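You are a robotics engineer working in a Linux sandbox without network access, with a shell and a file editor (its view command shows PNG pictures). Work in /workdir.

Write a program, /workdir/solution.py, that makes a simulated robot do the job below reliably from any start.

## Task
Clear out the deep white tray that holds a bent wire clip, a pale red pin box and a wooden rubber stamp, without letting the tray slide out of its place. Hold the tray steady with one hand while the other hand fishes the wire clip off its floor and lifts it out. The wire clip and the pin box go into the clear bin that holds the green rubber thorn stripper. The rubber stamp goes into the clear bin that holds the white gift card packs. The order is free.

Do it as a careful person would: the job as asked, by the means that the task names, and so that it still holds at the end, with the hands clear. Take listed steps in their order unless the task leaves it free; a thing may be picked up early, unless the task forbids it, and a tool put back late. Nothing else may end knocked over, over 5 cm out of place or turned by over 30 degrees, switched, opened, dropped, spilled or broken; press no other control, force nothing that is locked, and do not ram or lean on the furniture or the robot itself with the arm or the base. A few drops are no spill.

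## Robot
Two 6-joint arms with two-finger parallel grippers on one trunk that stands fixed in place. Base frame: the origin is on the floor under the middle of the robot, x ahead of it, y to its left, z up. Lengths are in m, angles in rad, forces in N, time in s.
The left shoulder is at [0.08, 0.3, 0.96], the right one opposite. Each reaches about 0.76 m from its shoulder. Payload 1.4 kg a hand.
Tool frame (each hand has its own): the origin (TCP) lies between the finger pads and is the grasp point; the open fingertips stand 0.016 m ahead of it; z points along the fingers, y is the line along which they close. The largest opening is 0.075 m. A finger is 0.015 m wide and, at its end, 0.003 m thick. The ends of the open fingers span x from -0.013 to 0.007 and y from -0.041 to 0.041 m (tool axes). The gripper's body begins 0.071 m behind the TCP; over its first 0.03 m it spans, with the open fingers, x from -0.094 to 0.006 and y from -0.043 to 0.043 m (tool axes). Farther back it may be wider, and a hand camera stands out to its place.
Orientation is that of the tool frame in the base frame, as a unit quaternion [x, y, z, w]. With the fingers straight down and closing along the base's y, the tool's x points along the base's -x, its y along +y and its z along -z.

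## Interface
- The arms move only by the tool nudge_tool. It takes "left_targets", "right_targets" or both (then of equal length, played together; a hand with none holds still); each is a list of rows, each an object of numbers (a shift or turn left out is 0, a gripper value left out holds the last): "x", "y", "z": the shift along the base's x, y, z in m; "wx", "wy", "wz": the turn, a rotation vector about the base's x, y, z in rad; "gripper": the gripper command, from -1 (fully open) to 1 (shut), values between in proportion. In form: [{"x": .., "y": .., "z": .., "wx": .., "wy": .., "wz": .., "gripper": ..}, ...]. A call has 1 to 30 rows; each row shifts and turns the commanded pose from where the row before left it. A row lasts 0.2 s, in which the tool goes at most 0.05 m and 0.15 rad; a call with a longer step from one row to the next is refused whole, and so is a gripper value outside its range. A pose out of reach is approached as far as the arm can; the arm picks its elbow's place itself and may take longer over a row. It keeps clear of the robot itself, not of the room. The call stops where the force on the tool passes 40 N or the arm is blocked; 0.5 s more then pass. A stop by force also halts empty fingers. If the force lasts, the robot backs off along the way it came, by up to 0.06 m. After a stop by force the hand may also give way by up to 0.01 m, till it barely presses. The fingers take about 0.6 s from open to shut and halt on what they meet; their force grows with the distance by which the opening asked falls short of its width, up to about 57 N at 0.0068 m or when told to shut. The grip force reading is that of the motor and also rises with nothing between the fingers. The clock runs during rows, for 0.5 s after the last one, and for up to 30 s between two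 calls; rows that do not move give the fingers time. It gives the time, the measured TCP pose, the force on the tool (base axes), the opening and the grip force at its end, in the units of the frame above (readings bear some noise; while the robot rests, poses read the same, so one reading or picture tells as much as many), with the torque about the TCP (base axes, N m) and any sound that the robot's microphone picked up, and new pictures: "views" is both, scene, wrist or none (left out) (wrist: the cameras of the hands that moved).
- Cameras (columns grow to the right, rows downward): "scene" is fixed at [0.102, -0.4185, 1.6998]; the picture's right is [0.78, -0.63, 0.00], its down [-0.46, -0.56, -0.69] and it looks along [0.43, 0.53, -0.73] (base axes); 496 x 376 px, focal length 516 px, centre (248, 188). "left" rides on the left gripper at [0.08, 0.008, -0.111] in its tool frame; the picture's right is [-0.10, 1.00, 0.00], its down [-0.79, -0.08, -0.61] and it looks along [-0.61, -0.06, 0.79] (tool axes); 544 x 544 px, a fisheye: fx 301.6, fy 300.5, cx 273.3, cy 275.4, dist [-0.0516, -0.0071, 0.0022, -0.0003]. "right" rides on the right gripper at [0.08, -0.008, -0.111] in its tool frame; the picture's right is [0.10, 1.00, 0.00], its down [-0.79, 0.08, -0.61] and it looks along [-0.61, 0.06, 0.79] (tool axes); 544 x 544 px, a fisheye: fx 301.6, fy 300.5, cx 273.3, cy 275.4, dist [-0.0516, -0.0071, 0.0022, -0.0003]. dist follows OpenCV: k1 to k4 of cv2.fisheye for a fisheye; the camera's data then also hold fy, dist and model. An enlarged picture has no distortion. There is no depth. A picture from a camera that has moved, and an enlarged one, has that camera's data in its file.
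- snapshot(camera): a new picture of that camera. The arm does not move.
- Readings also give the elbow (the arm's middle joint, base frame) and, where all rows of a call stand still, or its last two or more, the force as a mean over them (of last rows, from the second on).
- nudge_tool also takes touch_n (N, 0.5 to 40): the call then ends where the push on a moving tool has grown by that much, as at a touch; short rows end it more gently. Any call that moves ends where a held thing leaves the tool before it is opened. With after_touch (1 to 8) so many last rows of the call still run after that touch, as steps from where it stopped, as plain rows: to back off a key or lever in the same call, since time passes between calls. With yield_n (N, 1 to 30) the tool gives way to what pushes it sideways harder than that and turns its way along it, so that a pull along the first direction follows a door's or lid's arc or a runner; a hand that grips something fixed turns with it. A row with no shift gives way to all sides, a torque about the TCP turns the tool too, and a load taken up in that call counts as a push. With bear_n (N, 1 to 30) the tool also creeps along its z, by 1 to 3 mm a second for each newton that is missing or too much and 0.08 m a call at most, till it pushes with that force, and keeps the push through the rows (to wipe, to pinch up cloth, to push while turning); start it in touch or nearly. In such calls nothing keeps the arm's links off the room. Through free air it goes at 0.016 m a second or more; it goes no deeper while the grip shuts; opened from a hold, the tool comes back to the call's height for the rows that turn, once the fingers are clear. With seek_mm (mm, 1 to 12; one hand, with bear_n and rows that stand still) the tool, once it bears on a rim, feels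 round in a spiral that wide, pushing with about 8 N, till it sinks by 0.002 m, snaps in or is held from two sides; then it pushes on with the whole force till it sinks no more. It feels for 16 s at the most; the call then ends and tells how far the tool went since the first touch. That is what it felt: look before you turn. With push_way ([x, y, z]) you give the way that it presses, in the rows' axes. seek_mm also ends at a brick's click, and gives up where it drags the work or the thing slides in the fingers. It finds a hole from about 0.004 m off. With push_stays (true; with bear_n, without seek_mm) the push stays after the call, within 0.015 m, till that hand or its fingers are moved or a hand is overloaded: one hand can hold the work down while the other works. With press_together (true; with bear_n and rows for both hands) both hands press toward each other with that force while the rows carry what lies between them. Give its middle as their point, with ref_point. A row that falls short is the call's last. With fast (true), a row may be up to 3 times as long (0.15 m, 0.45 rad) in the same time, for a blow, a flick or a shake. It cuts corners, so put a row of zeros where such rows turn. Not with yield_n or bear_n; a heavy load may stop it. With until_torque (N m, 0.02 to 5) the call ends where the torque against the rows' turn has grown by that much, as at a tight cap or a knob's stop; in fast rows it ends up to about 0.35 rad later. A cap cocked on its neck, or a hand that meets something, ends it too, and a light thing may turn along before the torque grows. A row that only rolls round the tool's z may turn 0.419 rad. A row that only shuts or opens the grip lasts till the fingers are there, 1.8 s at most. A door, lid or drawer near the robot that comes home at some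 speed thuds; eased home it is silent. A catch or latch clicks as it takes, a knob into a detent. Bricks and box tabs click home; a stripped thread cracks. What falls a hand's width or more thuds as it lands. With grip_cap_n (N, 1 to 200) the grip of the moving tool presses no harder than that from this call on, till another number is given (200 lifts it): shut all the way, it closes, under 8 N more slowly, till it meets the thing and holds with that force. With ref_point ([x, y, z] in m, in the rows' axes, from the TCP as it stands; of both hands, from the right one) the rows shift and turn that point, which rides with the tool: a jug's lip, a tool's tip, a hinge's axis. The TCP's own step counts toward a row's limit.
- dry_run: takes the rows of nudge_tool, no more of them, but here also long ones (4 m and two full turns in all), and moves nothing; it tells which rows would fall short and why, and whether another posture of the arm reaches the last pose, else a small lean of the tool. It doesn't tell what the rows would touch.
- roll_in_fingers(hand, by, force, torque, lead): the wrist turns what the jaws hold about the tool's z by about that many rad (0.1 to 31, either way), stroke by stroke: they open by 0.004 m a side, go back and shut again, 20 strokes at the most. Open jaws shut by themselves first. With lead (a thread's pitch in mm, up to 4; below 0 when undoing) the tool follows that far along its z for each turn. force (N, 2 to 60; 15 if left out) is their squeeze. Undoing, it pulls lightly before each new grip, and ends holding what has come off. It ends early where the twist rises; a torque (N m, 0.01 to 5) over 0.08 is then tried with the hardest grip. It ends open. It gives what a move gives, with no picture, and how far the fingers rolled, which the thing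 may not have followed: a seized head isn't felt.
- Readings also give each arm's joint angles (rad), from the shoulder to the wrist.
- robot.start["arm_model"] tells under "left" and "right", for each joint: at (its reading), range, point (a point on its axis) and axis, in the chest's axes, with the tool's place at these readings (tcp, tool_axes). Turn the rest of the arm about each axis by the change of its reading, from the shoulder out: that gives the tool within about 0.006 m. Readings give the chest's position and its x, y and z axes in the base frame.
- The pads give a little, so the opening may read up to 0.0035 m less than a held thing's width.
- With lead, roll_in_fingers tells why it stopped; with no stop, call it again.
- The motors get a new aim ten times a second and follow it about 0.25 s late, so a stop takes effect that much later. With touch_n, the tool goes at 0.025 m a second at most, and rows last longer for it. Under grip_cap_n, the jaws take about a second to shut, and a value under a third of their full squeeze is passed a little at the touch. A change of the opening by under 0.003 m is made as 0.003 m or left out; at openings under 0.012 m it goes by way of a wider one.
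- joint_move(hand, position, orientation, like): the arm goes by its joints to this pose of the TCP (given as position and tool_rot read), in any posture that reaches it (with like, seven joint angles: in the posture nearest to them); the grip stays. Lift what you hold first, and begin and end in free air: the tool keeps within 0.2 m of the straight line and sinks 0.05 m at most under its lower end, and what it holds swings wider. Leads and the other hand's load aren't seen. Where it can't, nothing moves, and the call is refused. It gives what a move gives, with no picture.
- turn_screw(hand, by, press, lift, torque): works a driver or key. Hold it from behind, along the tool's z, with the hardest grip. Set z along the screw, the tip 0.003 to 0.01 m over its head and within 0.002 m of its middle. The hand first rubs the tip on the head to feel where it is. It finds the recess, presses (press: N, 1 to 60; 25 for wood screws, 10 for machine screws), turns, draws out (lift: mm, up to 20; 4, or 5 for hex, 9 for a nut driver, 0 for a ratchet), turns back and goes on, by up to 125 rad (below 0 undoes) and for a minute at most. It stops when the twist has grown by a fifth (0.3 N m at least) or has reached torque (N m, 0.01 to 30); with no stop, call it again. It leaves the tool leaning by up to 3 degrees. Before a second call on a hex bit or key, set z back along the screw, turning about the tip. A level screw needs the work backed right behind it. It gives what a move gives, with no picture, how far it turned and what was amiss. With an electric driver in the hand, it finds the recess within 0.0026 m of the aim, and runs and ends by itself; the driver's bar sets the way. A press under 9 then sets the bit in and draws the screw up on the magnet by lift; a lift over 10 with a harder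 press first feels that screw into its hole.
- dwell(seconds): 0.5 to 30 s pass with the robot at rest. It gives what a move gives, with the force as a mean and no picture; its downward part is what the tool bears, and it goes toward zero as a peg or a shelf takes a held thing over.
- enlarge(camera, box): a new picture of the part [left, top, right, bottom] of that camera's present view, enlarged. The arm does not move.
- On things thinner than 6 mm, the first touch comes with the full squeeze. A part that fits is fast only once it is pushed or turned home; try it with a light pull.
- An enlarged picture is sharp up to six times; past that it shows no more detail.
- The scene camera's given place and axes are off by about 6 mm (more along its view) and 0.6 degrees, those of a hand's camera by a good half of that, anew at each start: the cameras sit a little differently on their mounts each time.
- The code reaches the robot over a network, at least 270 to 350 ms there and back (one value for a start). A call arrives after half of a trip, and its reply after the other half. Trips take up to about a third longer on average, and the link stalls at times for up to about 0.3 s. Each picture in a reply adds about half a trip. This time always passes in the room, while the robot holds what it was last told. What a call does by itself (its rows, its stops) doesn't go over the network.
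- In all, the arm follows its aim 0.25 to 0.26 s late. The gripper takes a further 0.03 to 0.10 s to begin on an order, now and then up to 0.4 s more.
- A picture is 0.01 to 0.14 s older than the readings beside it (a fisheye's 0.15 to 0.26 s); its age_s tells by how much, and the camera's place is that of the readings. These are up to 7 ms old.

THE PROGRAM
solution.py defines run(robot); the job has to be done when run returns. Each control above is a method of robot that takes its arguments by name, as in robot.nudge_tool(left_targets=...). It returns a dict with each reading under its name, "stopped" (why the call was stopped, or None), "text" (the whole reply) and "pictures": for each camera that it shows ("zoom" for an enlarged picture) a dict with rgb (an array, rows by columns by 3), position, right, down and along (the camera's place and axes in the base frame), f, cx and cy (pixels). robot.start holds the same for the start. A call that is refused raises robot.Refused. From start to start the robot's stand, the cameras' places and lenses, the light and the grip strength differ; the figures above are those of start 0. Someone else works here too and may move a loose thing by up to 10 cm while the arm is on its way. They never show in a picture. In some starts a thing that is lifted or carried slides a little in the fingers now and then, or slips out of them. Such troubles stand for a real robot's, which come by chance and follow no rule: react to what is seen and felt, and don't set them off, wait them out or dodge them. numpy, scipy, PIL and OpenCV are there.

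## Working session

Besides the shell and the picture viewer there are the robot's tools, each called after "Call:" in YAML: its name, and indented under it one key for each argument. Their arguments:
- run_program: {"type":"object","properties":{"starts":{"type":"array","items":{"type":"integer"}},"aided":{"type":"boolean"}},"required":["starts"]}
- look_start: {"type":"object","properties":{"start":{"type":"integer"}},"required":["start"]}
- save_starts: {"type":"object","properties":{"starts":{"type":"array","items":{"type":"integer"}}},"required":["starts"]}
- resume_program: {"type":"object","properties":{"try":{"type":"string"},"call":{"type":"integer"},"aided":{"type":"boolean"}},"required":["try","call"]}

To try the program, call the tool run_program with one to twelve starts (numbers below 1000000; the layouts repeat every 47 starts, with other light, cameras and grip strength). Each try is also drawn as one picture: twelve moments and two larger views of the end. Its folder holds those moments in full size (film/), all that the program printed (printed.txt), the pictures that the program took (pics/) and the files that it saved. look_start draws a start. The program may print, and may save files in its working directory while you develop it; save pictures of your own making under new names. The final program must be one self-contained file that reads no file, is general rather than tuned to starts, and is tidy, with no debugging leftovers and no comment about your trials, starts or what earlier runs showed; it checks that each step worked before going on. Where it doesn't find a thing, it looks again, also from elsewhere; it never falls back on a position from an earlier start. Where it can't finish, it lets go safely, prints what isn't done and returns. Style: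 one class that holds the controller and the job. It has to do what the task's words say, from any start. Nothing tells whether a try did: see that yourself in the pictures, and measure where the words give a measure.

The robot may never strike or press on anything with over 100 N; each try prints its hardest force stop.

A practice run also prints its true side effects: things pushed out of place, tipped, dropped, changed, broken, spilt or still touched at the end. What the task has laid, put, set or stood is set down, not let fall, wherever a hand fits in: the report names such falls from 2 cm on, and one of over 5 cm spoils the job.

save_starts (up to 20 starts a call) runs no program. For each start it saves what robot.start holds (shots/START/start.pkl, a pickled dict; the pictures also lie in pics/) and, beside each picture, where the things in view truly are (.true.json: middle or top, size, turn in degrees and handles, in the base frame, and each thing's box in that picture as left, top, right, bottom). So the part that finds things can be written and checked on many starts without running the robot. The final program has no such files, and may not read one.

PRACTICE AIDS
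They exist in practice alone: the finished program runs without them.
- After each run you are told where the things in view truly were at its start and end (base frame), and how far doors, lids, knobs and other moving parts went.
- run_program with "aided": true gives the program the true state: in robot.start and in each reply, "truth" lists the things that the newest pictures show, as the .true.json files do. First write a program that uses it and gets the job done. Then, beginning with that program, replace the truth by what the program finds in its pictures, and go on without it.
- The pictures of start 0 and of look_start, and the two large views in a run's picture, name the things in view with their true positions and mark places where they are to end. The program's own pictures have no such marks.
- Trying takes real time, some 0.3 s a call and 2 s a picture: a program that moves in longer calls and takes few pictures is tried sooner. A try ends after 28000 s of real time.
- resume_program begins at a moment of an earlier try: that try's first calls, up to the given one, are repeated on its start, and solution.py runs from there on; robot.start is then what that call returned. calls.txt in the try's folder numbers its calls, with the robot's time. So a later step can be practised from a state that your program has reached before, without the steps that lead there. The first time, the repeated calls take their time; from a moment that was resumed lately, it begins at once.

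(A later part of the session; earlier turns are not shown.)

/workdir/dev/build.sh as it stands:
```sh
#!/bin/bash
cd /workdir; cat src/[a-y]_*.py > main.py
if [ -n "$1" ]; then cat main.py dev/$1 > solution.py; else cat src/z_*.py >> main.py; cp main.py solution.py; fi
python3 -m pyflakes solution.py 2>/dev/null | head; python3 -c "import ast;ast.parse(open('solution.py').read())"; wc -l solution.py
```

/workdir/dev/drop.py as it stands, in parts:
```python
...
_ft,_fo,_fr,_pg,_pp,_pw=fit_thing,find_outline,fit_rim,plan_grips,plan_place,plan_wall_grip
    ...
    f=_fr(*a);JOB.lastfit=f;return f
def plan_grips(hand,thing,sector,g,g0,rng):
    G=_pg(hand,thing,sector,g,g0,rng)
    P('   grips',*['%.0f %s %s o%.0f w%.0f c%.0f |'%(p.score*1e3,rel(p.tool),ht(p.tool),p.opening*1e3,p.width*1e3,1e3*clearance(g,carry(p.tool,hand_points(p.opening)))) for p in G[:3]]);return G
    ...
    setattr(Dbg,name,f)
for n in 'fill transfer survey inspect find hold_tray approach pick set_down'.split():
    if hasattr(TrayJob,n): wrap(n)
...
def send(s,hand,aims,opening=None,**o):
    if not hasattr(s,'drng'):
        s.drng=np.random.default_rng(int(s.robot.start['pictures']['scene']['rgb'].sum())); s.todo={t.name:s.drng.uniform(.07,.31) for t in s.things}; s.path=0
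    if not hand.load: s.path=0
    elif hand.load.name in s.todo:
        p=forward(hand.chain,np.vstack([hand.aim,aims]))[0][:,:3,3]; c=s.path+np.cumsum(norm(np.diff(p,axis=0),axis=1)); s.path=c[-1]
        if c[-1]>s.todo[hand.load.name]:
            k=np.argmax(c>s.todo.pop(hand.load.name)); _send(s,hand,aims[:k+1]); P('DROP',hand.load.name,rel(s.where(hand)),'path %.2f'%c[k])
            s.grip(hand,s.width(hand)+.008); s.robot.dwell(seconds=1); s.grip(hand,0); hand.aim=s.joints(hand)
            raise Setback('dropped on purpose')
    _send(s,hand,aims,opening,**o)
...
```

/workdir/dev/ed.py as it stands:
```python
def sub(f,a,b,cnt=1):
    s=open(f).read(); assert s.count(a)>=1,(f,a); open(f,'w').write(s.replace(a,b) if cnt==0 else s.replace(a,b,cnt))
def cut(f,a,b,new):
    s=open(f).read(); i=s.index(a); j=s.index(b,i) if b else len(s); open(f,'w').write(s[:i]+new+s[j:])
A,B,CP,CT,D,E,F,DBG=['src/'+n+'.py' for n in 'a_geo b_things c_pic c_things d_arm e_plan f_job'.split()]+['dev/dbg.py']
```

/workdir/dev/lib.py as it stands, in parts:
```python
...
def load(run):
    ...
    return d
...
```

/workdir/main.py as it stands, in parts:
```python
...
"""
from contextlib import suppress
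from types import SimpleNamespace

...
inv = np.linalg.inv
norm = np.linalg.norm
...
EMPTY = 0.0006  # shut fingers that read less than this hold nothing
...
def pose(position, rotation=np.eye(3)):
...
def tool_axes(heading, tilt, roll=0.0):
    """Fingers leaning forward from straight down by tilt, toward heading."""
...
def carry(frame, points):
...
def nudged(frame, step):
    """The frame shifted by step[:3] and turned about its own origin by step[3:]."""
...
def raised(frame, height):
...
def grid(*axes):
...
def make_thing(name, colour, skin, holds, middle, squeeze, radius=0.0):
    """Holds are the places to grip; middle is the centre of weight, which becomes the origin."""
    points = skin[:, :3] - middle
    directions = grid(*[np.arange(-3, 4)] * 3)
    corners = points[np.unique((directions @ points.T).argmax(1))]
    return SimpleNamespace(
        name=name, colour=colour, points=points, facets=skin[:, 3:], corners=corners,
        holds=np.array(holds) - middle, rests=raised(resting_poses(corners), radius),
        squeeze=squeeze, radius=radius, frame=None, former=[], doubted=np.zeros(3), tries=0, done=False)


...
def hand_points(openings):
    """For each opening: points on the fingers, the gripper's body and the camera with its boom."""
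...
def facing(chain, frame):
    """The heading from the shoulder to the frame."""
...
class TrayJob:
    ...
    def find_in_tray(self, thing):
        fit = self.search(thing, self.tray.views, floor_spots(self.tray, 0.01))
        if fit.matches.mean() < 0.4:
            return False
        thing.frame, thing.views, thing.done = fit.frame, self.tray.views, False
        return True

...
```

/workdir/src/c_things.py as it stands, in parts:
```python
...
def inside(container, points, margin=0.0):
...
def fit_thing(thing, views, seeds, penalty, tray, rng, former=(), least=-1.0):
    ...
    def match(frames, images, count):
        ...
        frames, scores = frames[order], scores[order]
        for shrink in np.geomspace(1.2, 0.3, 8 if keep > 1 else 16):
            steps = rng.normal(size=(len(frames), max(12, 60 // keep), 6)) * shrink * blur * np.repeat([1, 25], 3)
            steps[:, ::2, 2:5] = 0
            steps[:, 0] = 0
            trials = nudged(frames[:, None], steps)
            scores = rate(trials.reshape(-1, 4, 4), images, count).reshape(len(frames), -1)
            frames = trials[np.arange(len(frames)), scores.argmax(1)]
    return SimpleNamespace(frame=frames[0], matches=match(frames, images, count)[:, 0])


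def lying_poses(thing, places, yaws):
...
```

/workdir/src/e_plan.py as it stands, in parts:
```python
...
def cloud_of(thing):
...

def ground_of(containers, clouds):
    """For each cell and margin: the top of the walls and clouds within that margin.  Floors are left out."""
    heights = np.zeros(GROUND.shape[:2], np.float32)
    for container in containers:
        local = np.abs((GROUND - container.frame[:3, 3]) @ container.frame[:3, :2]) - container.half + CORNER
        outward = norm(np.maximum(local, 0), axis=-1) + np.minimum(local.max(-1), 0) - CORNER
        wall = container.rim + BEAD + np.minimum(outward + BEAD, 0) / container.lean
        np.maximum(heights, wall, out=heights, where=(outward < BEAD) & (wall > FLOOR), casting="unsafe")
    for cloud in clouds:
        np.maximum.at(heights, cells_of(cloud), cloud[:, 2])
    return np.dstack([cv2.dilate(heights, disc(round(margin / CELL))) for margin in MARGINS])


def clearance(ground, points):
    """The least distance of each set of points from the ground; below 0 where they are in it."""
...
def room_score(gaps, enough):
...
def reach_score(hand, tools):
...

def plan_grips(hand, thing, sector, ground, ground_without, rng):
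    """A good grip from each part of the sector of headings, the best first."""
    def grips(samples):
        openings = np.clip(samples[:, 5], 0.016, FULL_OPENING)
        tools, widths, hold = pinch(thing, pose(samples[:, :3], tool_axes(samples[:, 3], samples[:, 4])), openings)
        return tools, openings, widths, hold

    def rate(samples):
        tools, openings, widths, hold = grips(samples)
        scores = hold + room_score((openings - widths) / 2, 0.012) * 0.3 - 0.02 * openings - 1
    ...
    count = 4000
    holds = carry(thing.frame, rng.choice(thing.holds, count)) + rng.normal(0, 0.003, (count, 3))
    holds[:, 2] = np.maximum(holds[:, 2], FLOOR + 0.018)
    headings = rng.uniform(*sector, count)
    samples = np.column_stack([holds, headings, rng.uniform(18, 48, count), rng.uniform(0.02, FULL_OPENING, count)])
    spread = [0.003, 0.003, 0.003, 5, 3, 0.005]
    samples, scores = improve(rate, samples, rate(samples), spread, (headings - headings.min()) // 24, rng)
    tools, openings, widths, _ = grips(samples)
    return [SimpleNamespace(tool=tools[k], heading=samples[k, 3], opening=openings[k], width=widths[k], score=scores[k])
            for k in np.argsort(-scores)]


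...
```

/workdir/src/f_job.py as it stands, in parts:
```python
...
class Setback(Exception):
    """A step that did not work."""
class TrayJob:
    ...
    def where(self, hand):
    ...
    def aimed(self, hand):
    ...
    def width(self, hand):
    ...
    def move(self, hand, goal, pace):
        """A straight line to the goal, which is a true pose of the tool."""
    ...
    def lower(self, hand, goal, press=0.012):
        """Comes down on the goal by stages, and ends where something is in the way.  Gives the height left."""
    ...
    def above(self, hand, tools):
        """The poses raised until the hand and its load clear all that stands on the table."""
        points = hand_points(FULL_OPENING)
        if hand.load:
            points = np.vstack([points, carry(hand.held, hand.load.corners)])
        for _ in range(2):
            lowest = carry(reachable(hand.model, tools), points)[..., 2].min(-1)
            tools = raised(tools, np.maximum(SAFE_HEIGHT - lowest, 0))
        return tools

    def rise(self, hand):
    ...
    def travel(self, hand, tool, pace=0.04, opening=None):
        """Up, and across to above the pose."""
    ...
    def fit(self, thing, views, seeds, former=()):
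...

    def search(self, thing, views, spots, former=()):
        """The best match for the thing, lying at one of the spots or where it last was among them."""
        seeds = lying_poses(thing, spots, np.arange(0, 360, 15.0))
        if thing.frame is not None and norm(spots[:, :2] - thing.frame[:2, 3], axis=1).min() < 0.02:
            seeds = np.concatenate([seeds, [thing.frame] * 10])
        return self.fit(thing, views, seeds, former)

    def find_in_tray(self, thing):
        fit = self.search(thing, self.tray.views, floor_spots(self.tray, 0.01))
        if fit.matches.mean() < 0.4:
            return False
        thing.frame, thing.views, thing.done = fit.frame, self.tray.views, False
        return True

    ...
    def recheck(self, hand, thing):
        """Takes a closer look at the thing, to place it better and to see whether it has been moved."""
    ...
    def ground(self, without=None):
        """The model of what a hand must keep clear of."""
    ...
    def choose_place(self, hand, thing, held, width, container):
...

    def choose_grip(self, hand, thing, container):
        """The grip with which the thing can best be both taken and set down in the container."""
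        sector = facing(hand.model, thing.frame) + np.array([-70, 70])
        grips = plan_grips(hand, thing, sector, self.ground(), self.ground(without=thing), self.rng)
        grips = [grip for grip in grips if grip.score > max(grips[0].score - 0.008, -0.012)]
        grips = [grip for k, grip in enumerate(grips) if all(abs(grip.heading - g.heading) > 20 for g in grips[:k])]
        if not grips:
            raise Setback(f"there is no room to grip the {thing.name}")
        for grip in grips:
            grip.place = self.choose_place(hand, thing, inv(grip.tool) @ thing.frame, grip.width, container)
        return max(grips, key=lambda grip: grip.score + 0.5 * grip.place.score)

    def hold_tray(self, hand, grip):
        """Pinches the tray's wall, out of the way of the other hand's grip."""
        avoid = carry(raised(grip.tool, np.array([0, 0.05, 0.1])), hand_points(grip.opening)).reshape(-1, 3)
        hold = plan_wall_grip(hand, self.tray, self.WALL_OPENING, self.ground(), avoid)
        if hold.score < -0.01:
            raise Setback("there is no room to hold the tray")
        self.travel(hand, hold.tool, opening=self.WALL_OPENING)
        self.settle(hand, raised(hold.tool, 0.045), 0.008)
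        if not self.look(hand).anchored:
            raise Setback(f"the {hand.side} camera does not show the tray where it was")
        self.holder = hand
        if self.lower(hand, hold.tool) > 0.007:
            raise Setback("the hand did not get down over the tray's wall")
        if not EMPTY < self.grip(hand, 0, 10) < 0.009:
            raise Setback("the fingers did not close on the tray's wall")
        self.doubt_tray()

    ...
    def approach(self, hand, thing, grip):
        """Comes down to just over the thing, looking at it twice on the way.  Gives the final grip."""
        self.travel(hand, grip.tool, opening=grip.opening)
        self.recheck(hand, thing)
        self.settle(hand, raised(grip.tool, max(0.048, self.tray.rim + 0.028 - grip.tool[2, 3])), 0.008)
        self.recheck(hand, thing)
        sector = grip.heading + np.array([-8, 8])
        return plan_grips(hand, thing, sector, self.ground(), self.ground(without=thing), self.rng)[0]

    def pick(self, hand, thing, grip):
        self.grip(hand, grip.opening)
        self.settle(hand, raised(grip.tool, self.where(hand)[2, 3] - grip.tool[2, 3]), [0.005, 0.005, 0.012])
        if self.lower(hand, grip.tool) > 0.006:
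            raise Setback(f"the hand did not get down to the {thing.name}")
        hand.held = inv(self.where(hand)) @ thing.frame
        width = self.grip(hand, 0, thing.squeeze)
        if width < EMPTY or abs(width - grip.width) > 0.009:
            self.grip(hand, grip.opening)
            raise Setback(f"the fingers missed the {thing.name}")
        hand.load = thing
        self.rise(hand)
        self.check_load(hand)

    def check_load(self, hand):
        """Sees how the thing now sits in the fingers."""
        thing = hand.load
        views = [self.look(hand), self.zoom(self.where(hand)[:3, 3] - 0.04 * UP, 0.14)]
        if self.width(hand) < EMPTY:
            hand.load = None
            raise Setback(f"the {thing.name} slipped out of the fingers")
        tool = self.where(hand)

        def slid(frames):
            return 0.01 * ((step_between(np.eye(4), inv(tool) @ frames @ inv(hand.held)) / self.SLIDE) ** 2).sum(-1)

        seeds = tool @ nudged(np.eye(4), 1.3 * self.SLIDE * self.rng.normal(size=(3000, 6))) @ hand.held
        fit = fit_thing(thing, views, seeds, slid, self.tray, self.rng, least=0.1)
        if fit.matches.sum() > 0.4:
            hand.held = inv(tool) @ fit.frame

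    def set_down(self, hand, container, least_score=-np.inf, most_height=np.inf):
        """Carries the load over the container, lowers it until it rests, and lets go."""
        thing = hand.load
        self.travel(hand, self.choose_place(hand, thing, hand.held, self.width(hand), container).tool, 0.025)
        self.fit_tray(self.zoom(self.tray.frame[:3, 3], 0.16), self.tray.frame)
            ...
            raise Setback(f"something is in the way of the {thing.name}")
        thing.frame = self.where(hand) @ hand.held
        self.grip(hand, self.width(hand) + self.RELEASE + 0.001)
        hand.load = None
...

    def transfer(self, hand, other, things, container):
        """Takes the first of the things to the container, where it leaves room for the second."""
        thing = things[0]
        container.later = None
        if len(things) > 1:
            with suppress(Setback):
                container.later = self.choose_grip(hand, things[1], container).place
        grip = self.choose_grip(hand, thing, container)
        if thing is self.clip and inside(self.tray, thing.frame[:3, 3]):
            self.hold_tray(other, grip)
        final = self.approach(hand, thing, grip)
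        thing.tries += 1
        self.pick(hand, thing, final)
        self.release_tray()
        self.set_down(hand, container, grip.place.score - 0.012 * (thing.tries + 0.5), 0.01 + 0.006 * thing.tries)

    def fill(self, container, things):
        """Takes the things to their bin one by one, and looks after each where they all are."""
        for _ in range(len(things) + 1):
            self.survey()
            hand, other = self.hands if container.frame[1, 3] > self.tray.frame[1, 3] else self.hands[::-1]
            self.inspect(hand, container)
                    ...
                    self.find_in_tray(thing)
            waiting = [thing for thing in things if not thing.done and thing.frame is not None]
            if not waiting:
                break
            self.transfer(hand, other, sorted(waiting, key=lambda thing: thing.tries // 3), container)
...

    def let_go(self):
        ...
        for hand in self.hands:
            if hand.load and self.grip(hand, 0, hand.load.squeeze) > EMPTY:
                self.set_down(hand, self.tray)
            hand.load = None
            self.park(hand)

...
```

```bash
cd /workdir; grep -v "outline\|  look\|SETBACK in [tf]" runs/017_start5/log.txt | sed -n '/^DROP pin/,$p' | cut -c1-170 | head -42; grep -B22 "SETBACK in pick" runs/017_start2/log.txt | cut -c1-170
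```

```text
DROP pin box [  -9   94 1044] path 0.22
   TRUTH box [ 547.  111. 1031.] -> [547. 108. 924.] -1.0 0
   TEXT ['heard: thud']
  grip 48 -> 47.9 0.0 moved [ 0.4 -0.9  0.8]
  grip 0 -> 0.0 0.0 moved [ 0.3 -0.2  2.9]
SETBACK in set_down dropped on purpose
fill bin with the thorn stripper wire clip t665 call 285
survey t665 call 285
  grip 0 -> 0.0 0.0 moved [0. 0. 0.]
  tray sc 116 [536.6  17.1] 1.3
inspect left bin with the thorn stripper t669 call 290
   fit rubber stamp [106, 109, 110] n 38818 [ 25 -69 919] yaw 137 lean 0 gap 0 m [31 46 62] 1.6s err [-7. -7.  1.] y-43 t92
find wire clip bin with the thorn stripper t696 call 300
   fit wire clip [106, 109, 110] n 16632 [ 47 -62 911] yaw -98 lean 0 gap -0 m [19 17 20] 0.9s err [  55. -281.   -3.] y30 t3
   fit wire clip [107, 111, 112, 113] n 11890 [-14 219 915] yaw -61 lean 0 gap 4 m [76 77 81 52] 2.2s err [ 4. 14.  0.] y30 t3
find pin box bin with the thorn stripper t696 call 300
   fit pin box [106, 109, 110] n 33274 [  5  90 924] yaw -1 lean 0 gap 0 m [112  87  38] 1.5s err [1. 1. 0.] y-1 t0
transfer left right pin box bin with the thorn stripper t696 call 300
   grips -1 [  5  84 936] h3 t29 o50 w31 c-2 | -1 [  8  86 937] h-8 t45 o18 w9 c-2 | -3 [  3  94 939] h-48 t33 o19 w13 c-2 |
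   place 11 [-19 -26 938] h-12 t27 perch 13 sink 13 lean 2 cl -1 9
   place 23 [-20 -39 925] h-44 t34 perch 0 sink 0 lean 2 cl 0 9
   place 9 [-15 -35 933] h-70 t36 perch 8 sink 3 lean 3 cl 0 5
approach left pin box  t696 call 300
   fit pin box [114, 115] n 3264 [  4  90 924] yaw -2 lean 0 gap 0 m [ 45 113] 0.6s err [-0.  1.  0.] y-1 t0
   fit pin box [114, 115, 106, 109, 110] n 1 [  5  90 924] yaw -1 lean 0 gap 0 m [ 45 113 113  87  38] 0.8s err [1. 1. 0.] y-1 t0
  settle [  3  94 998] calls 2 True lack [-0.1  1.8  2.4] lead [ 0.4 -1.2 -4.5] [-1.8, 0.7, -1.5]
   fit pin box [116, 117] n 3264 [  4  90 924] yaw -1 lean 0 gap 0 m [ 21 113] 0.6s err [-0.  1.  0.] y-1 t0
   fit pin box [116, 117, 114, 115, 106, 109, 110] n 1 [  5  90 924] yaw -1 lean 0 gap 0 m [ 20 112  45 112 112  87  37] 1.2s err [1. 1. 0.] y-1 t0
   grips -4 [  6  89 940] h-50 t34 o43 w39 c-2 |
pick left pin box  t720 call 307
  grip 43 -> 42.8 0.1 moved [ 0.1  0.1 -0.2]
  settle [  6  89 995] calls 0 True lack [ 2.3 -1.9  0. ] lead [ 0.3 -1.3 -4.3] [0.7, 0.0, 0.2]
  settle [  6  89 980] calls 1 True lack [-0.1  0.1  3.4] lead [ 0.2 -1.2 -0.9] [6.6, -1.8, 2.7]
  settle [  6  89 962] calls 1 True lack [ 0.7 -0.3  0.2] lead [ 0.9 -1.4 -0.8] [7.0, -2.2, 1.7]
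  settle [  6  89 950] calls 2 True lack [-1.2  3.1 -9.3] lead [ -0.7   2.1 -20.5] [8.3, -2.4, 6.8]
  settle [  6  89 940] calls 1 False lack [ -4.2   2.1 -19.1] lead [ -4.9   4.2 -31.1] [4.0, -0.7, 7.5]
SETBACK in pick the hand did not get down to the pin box
fill bin with the thorn stripper wire clip t734 call 313
survey t734 call 313
  tray sc 116 [536.8  17.2] 1.3
inspect left bin with the thorn stripper t739 call 318
   fit rubber stamp [118, 121, 122] n 38818 [ 25 -69 919] yaw 136 lean 0 gap 0 m [31 45 62] 1.6s err [-7. -7.  1.] y-44 t92
  look 31 left call 76 sc 60 [-0.3 -2.3 -0.9] [-0.3 -0.2 -0. ]
   fit wire clip [31, 32] n 3960 [ -1  61 909] yaw -2 lean 0 gap -2 m [90 84] 0.5s err [-1.  1. -1.] y90 t2
   fit wire clip [31, 32, 22, 25, 26] n 1 [ -1  62 910] yaw -1 lean 0 gap -1 m [90 81 80 79 79] 0.7s err [-1.  2. -0.] y90 t2
  settle [ 14  78 998] calls 1 True lack [0.  1.9 0.5] lead [-0.2  1.1 -0.5] [3.1, -2.7, 1.0]
  look 33 left call 79 sc 63 [-1.  -1.7 -0.9] [ 0.  -0.1 -0.2]
   fit wire clip [33, 34] n 3960 [ -1  62 910] yaw -1 lean 0 gap -1 m [87 79] 0.6s err [-1.  2. -0.] y90 t2
   fit wire clip [33, 34, 31, 32, 22, 25, 26] n 1 [ -1  62 910] yaw -1 lean 0 gap -1 m [86 79 90 81 80 79 79] 1.1s err [-1.  2. -0.] y90 t2
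   grips 16 [ 11  77 923] h18 t35 o32 w6 c10 |
pick left wire clip  t202 call 80
  grip 32 -> 31.1 0.0 moved [0. 0. 0.]
  settle [ 11  77 997] calls 1 True lack [ 0.9 -0.1  5.2] lead [0.6 0.6 4.6] [10.4, -6.7, 3.5]
  settle [ 11  77 963] calls 1 True lack [ 0.8  0.3 -0.7] lead [1.4 0.9 3.8] [6.7, -4.4, 3.4]
  settle [ 11  77 945] calls 1 True lack [-0.5 -0.4  2.5] lead [0.9 0.6 6.3] [4.9, -3.3, 2.9]
  settle [ 11  77 933] calls 1 True lack [-0.3  0.8 -0.4] lead [0.6 1.3 5.9] [7.7, -3.9, 0.9]
  settle [ 11  77 923] calls 1 True lack [ 0.5 -0.9  1.3] lead [1.1 0.4 7.2] [3.5, -1.0, 0.2]
   TRUTH clip [548.  74. 914.] -> [544.  76. 914.] 81.0 2
  grip 0 -> 2.8 23.1 moved [ 0.5 -1.   1.6]
   TRUTH clip [544.  76. 914.] -> [546.  81. 998.] 81.0 2
DROP wire clip [  11   80 1009] path 0.09
   TRUTH clip [546.  81. 998.] -> [549.  82. 914.] 84.0 2
  grip 11 -> 10.9 0.1 moved [0.1 0.  2.7]
  grip 0 -> 0.0 15.5 moved [0.3 0.5 0.9]
SETBACK in pick dropped on purpose
--
  settle [-73 -82 986] calls 1 True lack [ 0.5 -1.6  0.9] lead [-3.7  4.1  5.2] [5.4, 1.4, 2.2]
  settle [-73 -82 974] calls 1 True lack [0.4 0.5 0. ] lead [-3.3  4.7  5.2] [3.5, 2.5, 1.3]
  settle [-73 -82 964] calls 1 True lack [-0.2  0.4 -1.4] lead [-3.5  5.   3.9] [4.8, 1.9, 1.6]
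  grip 0 -> 2.8 23.5 moved [-0.8  1.1 -1.7]
approach left wire clip  t291 call 117
  look 44 left call 119 sc 74 [-0.2 -0.9 -1.2] [ 0.1  0.3 -0.2]
   fit wire clip [44, 45] n 3960 [  2  71 910] yaw -8 lean 0 gap -1 m [85 82] 0.5s err [ 3.  0. -1.] y84 t2
   fit wire clip [44, 45, 35, 38, 39] n 1 [  2  71 909] yaw -7 lean 0 gap -2 m [85 81 78 78 81] 0.7s err [ 3. -0. -1.] y84 t2
  settle [ 11  83 998] calls 1 True lack [-0.2  1.5 -6.2] lead [  0.7   0.9 -18.2] [0.7, -2.3, 2.4]
  look 46 left call 122 sc 70 [-1.1 -2.9 -1.3] [-0.1  0.1 -0.4]
   fit wire clip [46, 47] n 3960 [  2  71 909] yaw -8 lean 0 gap -2 m [88 83] 0.5s err [ 3.  1. -1.] y84 t2
   fit wire clip [46, 47, 44, 45, 35, 38, 39] n 1 [  2  71 909] yaw -7 lean 0 gap -2 m [87 83 86 81 78 79 81] 1.0s err [ 3.  1. -1.] y84 t2
   grips 13 [ 15  84 930] h17 t37 o25 w4 c9 |
pick left wire clip  t300 call 123
  grip 25 -> 26.9 0.0 moved [-0.3  0.1 -0.6]
  settle [  15   84 1002] calls 1 True lack [-1.7 -1.2  8.2] lead [-0.9 -0.4 -3.8] [8.4, -3.5, 2.8]
  settle [ 15  84 970] calls 1 True lack [0.5 0.9 0.4] lead [-0.4  0.5 -3.3] [6.9, -3.0, 1.5]
  settle [ 15  84 952] calls 1 True lack [-0.1  1.1 -0.7] lead [-0.5  1.6 -4.1] [0.5, -0.6, 0.0]
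  settle [ 15  84 940] calls 1 True lack [0.4 0.7 1.4] lead [-0.1  2.4 -2.6] [5.8, -3.2, 1.2]
  settle [ 15  84 930] calls 1 True lack [-0.2 -0.1 -1.6] lead [-0.3  2.2 -4.3] [6.2, -2.3, 1.2]
  grip 0 -> 0.0 10.8 moved [ 0.1  0.4 -0.9]
  grip 25 -> 24.8 0.1 moved [0.6 0.1 1.3]
SETBACK in pick the fingers missed the wire clip
--
approach left pin box  t480 call 204
  look 74 left call 206 sc 98 [-1.3 -2.5 -2.8] [-0.  -0.  -0.2]
   fit pin box [74, 75] n 5280 [ -1 -15 924] yaw 180 lean 0 gap 0 m [55 78] 0.8s err [ 1. -0.  0.] y0 t0
   fit pin box [74, 75, 66, 69, 70] n 1 [ -1 -15 924] yaw 180 lean 0 gap 0 m [ 55  78  78  11 103] 0.9s err [ 1. -0.  0.] y0 t0
  settle [  2 -15 998] calls 3 True lack [-0.5 -1.4  2.6] lead [ 0.5  2.  -2.7] [-7.8, 5.5, -5.1]
  look 76 left call 211 sc 97 [-1.4 -3.  -0.5] [-0.2  0.  -0.3]
   fit pin box [76, 77] n 5280 [ -1 -15 924] yaw -0 lean 0 gap 0 m [38 80] 0.7s err [ 1. -0.  0.] y0 t0
   fit pin box [76, 77, 74, 75, 66, 69, 70] n 1 [ -1 -15 924] yaw 180 lean 0 gap 0 m [ 37  79  55  79  78  11 103] 1.3s err [ 1. -0.  0.] y0 t0
   grips 27 [ -6 -15 929] h-0 t38 o69 w40 c14 |
pick left pin box  t500 call 212
  grip 69 -> 70.7 0.1 moved [0.  0.5 6.1]
  settle [  -6  -15 1001] calls 1 True lack [-1.1 -0.5  0.2] lead [-0.4  2.2 -8.8] [-6.1, 4.4, -3.0]
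  settle [ -6 -15 969] calls 1 True lack [-0.3  0.   2.7] lead [-0.7  2.3 -6.1] [-2.3, 1.1, -0.1]
  settle [ -6 -15 951] calls 1 True lack [-0.2 -0.3  4.2] lead [-0.9  2.  -1.8] [5.5, -4.7, 1.5]
  settle [ -6 -15 939] calls 1 True lack [ 0.9 -1.1 -1.3] lead [-0.   0.9 -3.2] [4.7, -4.8, 0.8]
  settle [ -6 -15 929] calls 1 True lack [ 0.1  0.7 -1.7] lead [ 0.1  1.7 -4.8] [4.1, -4.0, 1.7]
  grip 0 -> 39.5 10.0 moved [-0.9 -0.  -1.5]
   TRUTH box [539.   4. 924.] -> [540.   5. 998.] 0.0 1
DROP pin box [  -6  -16 1003] path 0.08
   TRUTH box [540.   5. 998.] -> [540.   5. 924.] -1.0 0
  grip 48 -> 47.6 0.1 moved [-0.9  0.7 -5.8]
  grip 0 -> 0.0 0.0 moved [ 0.4 -0.3  5.5]
SETBACK in pick dropped on purpose
```

```bash
cd /workdir; python3 - <<'E'
exec(open('dev/ed.py').read())
# fits of things that lean
sub(CT,"    return SimpleNamespace(frame=frames[0], matches=match(frames, images, count)[:, 0])","    return SimpleNamespace(frame=frames[0], score=scores.max(), matches=match(frames, images, count)[:, 0])")
cut(F,"    def search(self","    def find_in_tray",'''    def search(self, thing, views, spots, former=()):
        """The best match for the thing near one of the spots.  Once it has been handled, it may lean any way."""
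        seeds = lying_poses(thing, spots, np.arange(0, 360, 15.0))
        if thing.frame is not None and norm(spots[:, :2] - thing.frame[:2, 3], axis=1).min() < 0.02:
            seeds = np.concatenate([seeds, [thing.frame] * 10])
        fits = [self.fit(thing, views, seeds, former)]
        if thing.tries and not thing.done:
            steps = self.rng.normal(size=(30000, 6)) * np.repeat([0.008, 1.6], 3)
            fits.append(self.fit(thing, views, nudged(fits[0].frame, steps), former))
        return max(fits, key=lambda fit: fit.score)

''')
sub(B,"tries=0, done=False)","tries=0,\n        fallen=False, done=False)")
# room of a grip, touch plan
sub(E,'''    return [SimpleNamespace(tool=tools[k], heading=samples[k, 3], opening=openings[k], width=widths[k], score=scores[k])
            for k in np.argsort(-scores)]
''','''    rooms = clearance(ground, carry(tools, hand_points(openings)))
    return [SimpleNamespace(tool=tools[k], heading=samples[k, 3], opening=openings[k], width=widths[k], score=scores[k])
            for k in np.argsort(-scores) if rooms[k] > least_room]


def plan_touch(hand, thing, ground_without):
    """The pose in which the tips of the shut fingers rest on top of the thing."""
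    cloud, points = cloud_of(thing), hand_points(0.0)
    top = cloud[(cloud[:, 2] - 0.5 * norm(cloud[:, :2] - thing.frame[:2, 3], axis=1)).argmax()]
    headings = facing(hand.model, thing.frame) + np.arange(-70, 71, 10)
    axes = tool_axes(*grid(headings, np.arange(15.0, 50, 5)).T)
    tools = pose(top - axes @ points[0], axes)
    scores = room_score(clearance(ground_without, carry(tools, points)), 0.011) + reach_score(hand, tools)
    return SimpleNamespace(tool=tools[scores.argmax()], opening=0.0, score=scores.max())
''')
sub(E,'''def plan_grips(hand, thing, sector, ground, ground_without, rng):
    """A good grip from each part of the sector of headings, the best first."""''','''def plan_grips(hand, thing, sector, ground, ground_without, least_room, rng):
    """A good grip from each part of the sector of headings in which there is room for one, the best first."""''')
sub(E,"def ground_of(",'''def apart_from(thing, points):
    """Those of the points that do not belong to the thing."""
    planes = ConvexHull(carry(thing.frame, thing.corners)).equations
    return points[(points @ planes[:, :3].T + planes[:, 3]).max(-1) > 0.005]


def ground_of(''')
cut(F,"    def choose_grip(self","    def hold_tray",'''    def grips_for(self, hand, thing, heading, spread):
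        """A thing that is already in its bin is taken up again only where there is room to spare."""
        return plan_grips(hand, thing, heading + np.array([-spread, spread]), self.ground(),
                          self.ground(without=thing), 0.004 if thing.done else 0.001, self.rng)

    def choose_grip(self, hand, thing, container):
        """The grip with which the thing can best be both taken and set down in the container, if there is one."""
        grips = self.grips_for(hand, thing, facing(hand.model, thing.frame), 70)
        grips = [grip for grip in grips if grip.score > max(grips[0].score - 0.008, 0)]
        grips = [grip for k, grip in enumerate(grips) if all(abs(grip.heading - g.heading) > 20 for g in grips[:k])]
        for grip in grips:
            grip.place = self.choose_place(hand, thing, inv(grip.tool) @ thing.frame, grip.width, container)
        return max(grips, key=lambda grip: grip.score + 0.5 * grip.place.score, default=None)

''')
cut(F,"        sector = grip.heading + np.array([-8, 8])","    def pick(",'''        grips = self.grips_for(hand, thing, grip.heading, 8)
        if not grips:
            raise Setback(f"there is no room to grip the {thing.name}")
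        return grips[0]

    def draw_out(self, hand, other, thing):
        """Draws a thing away from the tray's wall with the fingertips, while the other hand holds the tray."""
        touch = plan_touch(hand, thing, self.ground(without=thing))
        if touch.score < 0 or not inside(self.tray, thing.frame[:3, 3]):
            raise Setback(f"there is no room to grip the {thing.name}")
        self.hold_tray(other, touch)
        self.travel(hand, touch.tool, opening=touch.opening)
        self.recheck(hand, thing)
        self.lower(hand, raised(touch.tool, -0.004))
        inward = (self.tray.frame[:3, 3] - thing.frame[:3, 3]) * [1, 1, 0]
        self.move(hand, pose(0.035 * inward / norm(inward)) @ self.aimed(hand), 0.004)
        self.rise(hand)

''')
sub(F,"        hand.held = inv(self.where(hand)) @ thing.frame\n        width = self.grip(hand, 0, thing.squeeze)\n        if width < EMPTY or abs(width - grip.width) > 0.009:",
"        hand.held, thing.done = inv(self.where(hand)) @ thing.frame, False\n        hand.span = self.grip(hand, 0, thing.squeeze)\n        if hand.span < EMPTY or abs(hand.span - grip.width) > 0.009:")
sub(F,'''        if self.width(hand) < EMPTY:
            hand.load = None
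            raise Setback(f"the {thing.name} slipped out of the fingers")
''','''        if not self.still_loaded(hand):
            raise Setback(f"the {thing.name} slipped out of the fingers")
''')
sub(F,"    def check_load(self, hand):",'''    def still_loaded(self, hand):
        if self.width(hand) < max(EMPTY, 0.3 * hand.span):
            hand.load.fallen, hand.load = True, None
        return hand.load is not None

    def check_load(self, hand):''')
sub(F,"        thing.frame = self.where(hand) @ hand.held\n        self.grip(","        thing.frame, thing.fallen = self.where(hand) @ hand.held, False\n        self.grip(")
cut(F,"        thing = things[0]\n        container.later = None","        if thing is self.clip and",'''        thing = things[0]
        thing.tries += 1
        container.contents, container.later = apart_from(thing, container.contents), None
        following = self.choose_grip(hand, things[1], container) if len(things) > 1 and not things[1].done else None
        container.later = following and following.place
        grip = self.choose_grip(hand, thing, container)
        if not grip:
            return self.draw_out(hand, other, thing)
''')
sub(F,'''        final = self.approach(hand, thing, grip)
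        thing.tries += 1
        self.pick(hand, thing, final)
''','''        self.pick(hand, thing, self.approach(hand, thing, grip))
''')
sub(F,'''            waiting = [thing for thing in things if not thing.done and thing.frame is not None]
''','''            waiting = [thing for thing in things
                       if thing.frame is not None and (not thing.done or thing.fallen and thing.tries < 4)]
''')
sub(F,'''"""Takes the things to their bin one by one, and looks after each where they all are."""''','''"""Takes the things to their bin one by one, and looks after each where they all are.

        A thing that has fallen into the bin is taken up again and set down in a proper place.
        """''')
sub(F,'''            if hand.load and self.grip(hand, 0, hand.load.squeeze) > EMPTY:
                self.set_down(hand, self.tray)
            hand.load = None
''','''            if hand.load:
                self.grip(hand, 0, hand.load.squeeze)
                if self.still_loaded(hand):
                    self.set_down(hand, self.tray)
''')
sub(A,"from contextlib import suppress\n","")
for f in (DBG,'dev/drop.py'):
    sub(f,"def plan_grips(hand,thing,sector,g,g0,rng):\n    G=_pg(hand,thing,sector,g,g0,rng)","def plan_grips(hand,thing,sector,g,g0,lr,rng):\n    G=_pg(hand,thing,sector,g,g0,lr,rng)")
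    sub(f,"hold_tray approach","hold_tray draw_out approach")
E
sed -n '/def set_down/,/def attempt/p' src/f_job.py; python3 - <<'E'
exec(open('/workdir/dev/lib.py').read())
np.set_printoptions(precision=4); print(hand_points(0.0)[:4])
E
```

```text
    def set_down(self, hand, container, least_score=-np.inf, most_height=np.inf):
        """Carries the load over the container, lowers it until it rests, and lets go."""
        thing = hand.load
        self.travel(hand, self.choose_place(hand, thing, hand.held, self.width(hand), container).tool, 0.025)
        self.fit_tray(self.zoom(self.tray.frame[:3, 3], 0.16), self.tray.frame)
        self.check_load(hand)
        place = self.choose_place(hand, thing, hand.held, self.width(hand), container)
        if place.score < least_score:
            raise Setback(f"the {thing.name} has slid too far in the fingers")
        self.travel(hand, place.tool, 0.02)
        if self.lower(hand, raised(place.tool, -place.sink), press=0.008) > place.sink + most_height:
            raise Setback(f"something is in the way of the {thing.name}")
        thing.frame, thing.fallen = self.where(hand) @ hand.held, False
        self.grip(hand, self.width(hand) + self.RELEASE + 0.001)
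        hand.load = None
        self.rise(hand)

    def transfer(self, hand, other, things, container):
        """Takes the first of the things to the container, where it leaves room for the second."""
        thing = things[0]
        thing.tries += 1
        container.contents, container.later = apart_from(thing, container.contents), None
        following = self.choose_grip(hand, things[1], container) if len(things) > 1 and not things[1].done else None
        container.later = following and following.place
        grip = self.choose_grip(hand, thing, container)
        if not grip:
            return self.draw_out(hand, other, thing)
        if thing is self.clip and inside(self.tray, thing.frame[:3, 3]):
            self.hold_tray(other, grip)
        self.pick(hand, thing, self.approach(hand, thing, grip))
        self.release_tray()
        self.set_down(hand, container, grip.place.score - 0.012 * (thing.tries + 0.5), 0.01 + 0.006 * thing.tries)

    def fill(self, container, things):
        """Takes the things to their bin one by one, and looks after each where they all are.

        A thing that has fallen into the bin is taken up again and set down in a proper place.
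        """
        for _ in range(len(things) + 1):
            self.survey()
            hand, other = self.hands if container.frame[1, 3] > self.tray.frame[1, 3] else self.hands[::-1]
            self.inspect(hand, container)
            for thing in self.things:
                if any(thing is each for each in things):
                    self.find(thing, container)
                elif not thing.done:
                    self.find_in_tray(thing)
            waiting = [thing for thing in things
                       if thing.frame is not None and (not thing.done or thing.fallen and thing.tries < 4)]
            if not waiting:
                break
            self.transfer(hand, other, sorted(waiting, key=lambda thing: thing.tries // 3), container)
        for thing in things:
            if not thing.done:
                raise Setback(f"the {thing.name} was not seen in its bin")

    def let_go(self):
        """Frees both hands and parks them; a load goes back into the tray."""
        self.release_tray()
        for hand in self.hands:
            if hand.load:
                self.grip(hand, 0, hand.load.squeeze)
                if self.still_loaded(hand):
                    self.set_down(hand, self.tray)
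            self.park(hand)

    def attempt(self, step, *arguments):
[[-0.008   0.0025  0.016 ]
 [-0.0008  0.0025  0.0143]
 [ 0.0064  0.0025  0.0127]
 [ 0.0064  0.      0.0127]]
```

```bash
cd /workdir; python3 - <<'E'
exec(open('dev/ed.py').read())
sub(F,"        if fit.matches.mean() < 0.4:","        if fit.score < 0.36:")
sub('dev/drop.py',"s.path=0\n    if not","s.path=0; s.todo['pin box']=s.drng.uniform(.19,.25)\n    if not")
E
dev/build.sh drop.py
```

```text
1440 solution.py
```

Call:
run_program:
  starts: [2,4,5,6]
  aided: true

```text
start 2: the program ran to its end; ended at 734 s after 293 calls; force stops 0; side effects: rubber stamp was dropped, not set down; rubber stamp was let fall 12 cm into its place; picture: runs/018_start2/film.png
truly, at the start (base frame, m): rubber stamp middle [0.54, -0.055, 0.943], turned 0.0 degrees; card bin middle [0.56, -0.185, 0.934], turned 90.0 degrees; ribbon tray middle [0.54, 0.02, 0.936], turned 90.0 degrees; bent wire clip middle [0.547, 0.075, 0.913], turned 90.0 degrees; tool bin middle [0.56, 0.235, 0.934], turned 90.0 degrees; pin box middle [0.54, 0.005, 0.924], turned 0.0 degrees; lace roll middle [0.488, 0.275, 0.921], turned 89.0 degrees; gold ring middle [0.527, -0.229, 0.909], turned 130.0 degrees; gold ring middle [0.529, -0.229, 0.912], turned -150.0 degrees; gold ring middle [0.528, -0.215, 0.915], turned -90.0 degrees; gold ring middle [0.529, -0.206, 0.912], turned -130.0 degrees; ring tub middle [0.54, -0.217, 0.926], turned 90.0 degrees; thorn stripper middle [0.549, 0.236, 0.906], turned 89.0 degrees; gold ring middle [0.552, -0.22, 0.915], turned -110.0 degrees; gold ring middle [0.551, -0.206, 0.912], turned -170.0 degrees; gift card pack middle [0.54, -0.178, 0.942], turned 90.0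 degrees
truly, at the end (base frame, m): rubber stamp middle [0.626, -0.207, 0.927], turned 81.0 degrees; card bin middle [0.56, -0.185, 0.934], turned 90.0 degrees; ribbon tray middle [0.542, 0.018, 0.936], turned 89.0 degrees; bent wire clip middle [0.551, 0.253, 0.918], turned 9.0 degrees; tool bin middle [0.56, 0.235, 0.934], turned 90.0 degrees; pin box middle [0.539, 0.21, 0.928], turned -11.0 degrees; lace roll middle [0.488, 0.275, 0.921], turned 89.0 degrees; gold ring middle [0.529, -0.229, 0.912], turned -150.0 degrees; gold ring middle [0.528, -0.216, 0.915], turned -90.0 degrees; ring tub middle [0.54, -0.217, 0.926], turned 90.0 degrees; gold ring middle [0.529, -0.207, 0.912], turned -130.0 degrees; gold ring middle [0.527, -0.207, 0.909], turned 150.0 degrees; gift card pack middle [0.54, -0.178, 0.942], turned 90.0 degrees; gold ring middle [0.552, -0.229, 0.912], turned 170.0 degrees; gold ring middle [0.552, -0.22, 0.915], turned -110.0 degrees; gift card pack middle [0.54, -0.161, 0.947], turned 90.0 degrees
Setback: dropped on purpose.
Setback: there is no room to grip the rubber stamp.
Setback: dropped on purpose.
Setback: dropped on purpose.
Setback: there is no room to grip the pin box.
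Done: the rubber stamp into the bin with the gift cards.
Done: the wire clip into the bin with the thorn stripper.
Done: the pin box into the bin with the thorn stripper.

start 4: the program ran to its end; ended at 859 s after 351 calls; force stops 0; side effects: none; picture: runs/018_start4/film.png
truly, at the start (base frame, m): rubber stamp middle [0.54, -0.105, 0.943], turned 0.0 degrees; card bin middle [0.56, -0.235, 0.934], turned 90.0 degrees; ribbon tray middle [0.54, -0.03, 0.936], turned 90.0 degrees; bent wire clip middle [0.547, 0.025, 0.913], turned 90.0 degrees; tool bin middle [0.56, 0.185, 0.934], turned 90.0 degrees; pin box middle [0.54, -0.045, 0.924], turned 0.0 degrees; lace roll middle [0.488, 0.225, 0.921], turned 89.0 degrees; gold ring middle [0.527, -0.256, 0.909], turned 150.0 degrees; gold ring middle [0.528, -0.265, 0.915], turned -90.0 degrees; gold ring middle [0.529, -0.256, 0.912], turned -130.0 degrees; ring tub middle [0.54, -0.267, 0.926], turned 90.0 degrees; gold ring middle [0.552, -0.27, 0.915], turned -110.0 degrees; gold ring middle [0.551, -0.256, 0.912], turned -170.0 degrees; gift card pack middle [0.54, -0.228, 0.942], turned 90.0 degrees; gift card pack middle [0.54, -0.211, 0.947], turned 90.0 degrees; thorn stripper middle [0.549, 0.186, 0.906], turned 89.0 degrees
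truly, at the end (base frame, m): rubber stamp middle [0.608, -0.225, 0.943], turned 66.0 degrees; card bin middle [0.56, -0.235, 0.934], turned 90.0 degrees; ribbon tray middle [0.544, -0.031, 0.936], turned 91.0 degrees; bent wire clip middle [0.542, 0.186, 0.918], turned 83.0 degrees; tool bin middle [0.56, 0.185, 0.934], turned 90.0 degrees; pin box middle [0.569, 0.191, 0.937], turned -76.0 degrees; lace roll middle [0.488, 0.225, 0.921], turned 89.0 degrees; gold ring middle [0.528, -0.266, 0.915], turned -90.0 degrees; gift card pack middle [0.54, -0.228, 0.942], turned 90.0 degrees; gold ring middle [0.529, -0.279, 0.912], turned -150.0 degrees; gold ring middle [0.527, -0.279, 0.909], turned 130.0 degrees; gold ring middle [0.529, -0.256, 0.912], turned -130.0 degrees; gift card pack middle [0.54, -0.211, 0.947], turned 90.0 degrees; gold ring middle [0.527, -0.257, 0.909], turned 150.0 degrees; ring tub middle [0.54, -0.267, 0.926], turned 90.0 degrees; gold ring middle [0.552, -0.27, 0.915], turned -110.0 degrees
Setback: dropped on purpose.
Setback: the right arm stopped: stopped in row 6 (right hand): the held thing left the tool; the commanded pose is now the measured one.
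Setback: dropped on purpose.
Setback: the fingers missed the wire clip.
Setback: dropped on purpose.
Done: the rubber stamp into the bin with the gift cards.
Done: the wire clip into the bin with the thorn stripper.
Done: the pin box into the bin with the thorn stripper.

start 5: the program ran to its end; ended at 1180 s after 464 calls; force stops 0; side effects: none; picture: runs/018_start5/film.png
truly, at the start (base frame, m): rubber stamp middle [0.54, -0.055, 0.943], turned 0.0 degrees; card bin middle [0.56, -0.185, 0.934], turned 90.0 degrees; ribbon tray middle [0.54, 0.02, 0.936], turned 90.0 degrees; bent wire clip middle [0.547, 0.075, 0.913], turned 90.0 degrees; tool bin middle [0.56, 0.235, 0.934], turned 90.0 degrees; pin box middle [0.54, 0.005, 0.924], turned 0.0 degrees; lace roll middle [0.488, 0.275, 0.921], turned 89.0 degrees; gold ring middle [0.528, -0.215, 0.915], turned -90.0 degrees; gold ring middle [0.529, -0.206, 0.912], turned -130.0 degrees; ring tub middle [0.54, -0.217, 0.926], turned 90.0 degrees; thorn stripper middle [0.549, 0.236, 0.906], turned 89.0 degrees; gold ring middle [0.552, -0.22, 0.915], turned -110.0 degrees; gold ring middle [0.551, -0.206, 0.912], turned -170.0 degrees; gift card pack middle [0.54, -0.178, 0.942], turned 90.0 degrees; gift card pack middle [0.54, -0.161, 0.947], turned 90.0 degrees; stub wire bundle middle [0.584, 0.293, 0.909], turned 90.0 degrees
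truly, at the end (base frame, m): rubber stamp middle [0.608, -0.189, 0.927], turned -128.0 degrees; card bin middle [0.56, -0.185, 0.934], turned 90.0 degrees; ribbon tray middle [0.543, 0.017, 0.936], turned 92.0 degrees; bent wire clip middle [0.515, 0.201, 0.916], turned 39.0 degrees; tool bin middle [0.56, 0.235, 0.934], turned 90.0 degrees; pin box middle [0.563, 0.229, 0.931], turned -58.0 degrees; lace roll middle [0.488, 0.275, 0.921], turned 89.0 degrees; gold ring middle [0.528, -0.229, 0.912], turned -150.0 degrees; gold ring middle [0.528, -0.216, 0.915], turned -90.0 degrees; gift card pack middle [0.531, -0.177, 0.941], turned 88.0 degrees; ring tub middle [0.54, -0.218, 0.926], turned 90.0 degrees; gold ring middle [0.528, -0.207, 0.912], turned -130.0 degrees; gold ring middle [0.527, -0.207, 0.909], turned 150.0 degrees; gold ring middle [0.551, -0.229, 0.912], turned 170.0 degrees; gold ring middle [0.552, -0.22, 0.915], turned -110.0 degrees; gift card pack middle [0.539, -0.159, 0.947], turned 88.0 degrees
Setback: dropped on purpose.
Setback: the fingers missed the rubber stamp.
Setback: the hand did not get down to the rubber stamp.
Setback: the fingers missed the rubber stamp.
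Setback: dropped on purpose.
Setback: there is no room to grip the pin box.
Setback: dropped on purpose.
Done: the rubber stamp into the bin with the gift cards.
Done: the wire clip into the bin with the thorn stripper.
Done: the pin box into the bin with the thorn stripper.

start 6: the program ran to its end; ended at 780 s after 323 calls; force stops 0; side effects: spare card pick was pushed out of place; spare card pick was pushed out of place; tray bows was pushed out of place; picture: runs/018_start6/film.png
truly, at the start (base frame, m): rubber stamp middle [0.54, -0.005, 0.943], turned 0.0 degrees; card bin middle [0.56, -0.135, 0.934], turned 90.0 degrees; ribbon tray middle [0.54, 0.07, 0.936], turned 90.0 degrees; bent wire clip middle [0.547, 0.125, 0.913], turned 90.0 degrees; tool bin middle [0.56, 0.285, 0.934], turned 90.0 degrees; pin box middle [0.54, 0.055, 0.924], turned 0.0 degrees; gold ring middle [0.529, -0.179, 0.912], turned -150.0 degrees; lace roll middle [0.488, 0.325, 0.921], turned 89.0 degrees; gold ring middle [0.528, -0.165, 0.915], turned -90.0 degrees; gold ring middle [0.527, -0.156, 0.909], turned 150.0 degrees; gold ring middle [0.529, -0.156, 0.912], turned -130.0 degrees; ring tub middle [0.54, -0.167, 0.926], turned 90.0 degrees; gold ring middle [0.552, -0.17, 0.915], turned -110.0 degrees; key bunch middle [0.603, -0.251, 0.908], turned 0.0 degrees; gold ring middle [0.551, -0.156, 0.912], turned -170.0 degrees; gift card pack middle [0.54, -0.128, 0.942], turned 90.0 degrees
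truly, at the end (base frame, m): rubber stamp middle [0.491, -0.16, 0.943], turned 98.0 degrees; card bin middle [0.56, -0.135, 0.934], turned 90.0 degrees; ribbon tray middle [0.497, 0.212, 0.987], turned 110.0 degrees; bent wire clip middle [0.518, 0.337, 0.918], turned 44.0 degrees; tool bin middle [0.543, 0.321, 0.934], turned 73.0 degrees; pin box middle [0.515, 0.133, 0.942], turned 15.0 degrees; lace roll middle [0.486, 0.379, 0.921], turned 72.0 degrees; thorn stripper middle [0.533, 0.325, 0.906], turned 73.0 degrees; gold ring middle [0.529, -0.179, 0.912], turned -150.0 degrees; gold ring middle [0.527, -0.179, 0.909], turned 130.0 degrees; gold ring middle [0.528, -0.166, 0.915], turned -90.0 degrees; ring tub middle [0.54, -0.167, 0.926], turned 90.0 degrees; gold ring middle [0.529, -0.157, 0.912], turned -130.0 degrees; gold ring middle [0.527, -0.157, 0.909], turned 150.0 degrees; gold ring middle [0.551, -0.179, 0.912], turned 170.0 degrees; gold ring middle [0.552, -0.17, 0.915], turned -110.0 degrees
truly, parts that move: door key turns from -150 (shut) to 150 (open) degrees: 0 at the start, 0 to 0 on the way, 0 at the end
Setback: dropped on purpose.
Setback: dropped on purpose.
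Setback: something is in the way of the wire clip.
Setback: the left arm stopped: out of reach.
Setback: the tray was not found.
Setback: the tray was not found.
Setback: the tray was not found.
Setback: the tray was not found.
Setback: the tray was not found.
Done: the rubber stamp into the bin with the gift cards.
Not done: the wire clip into the bin with the thorn stripper.
Not done: the pin box into the bin with the thorn stripper.
```

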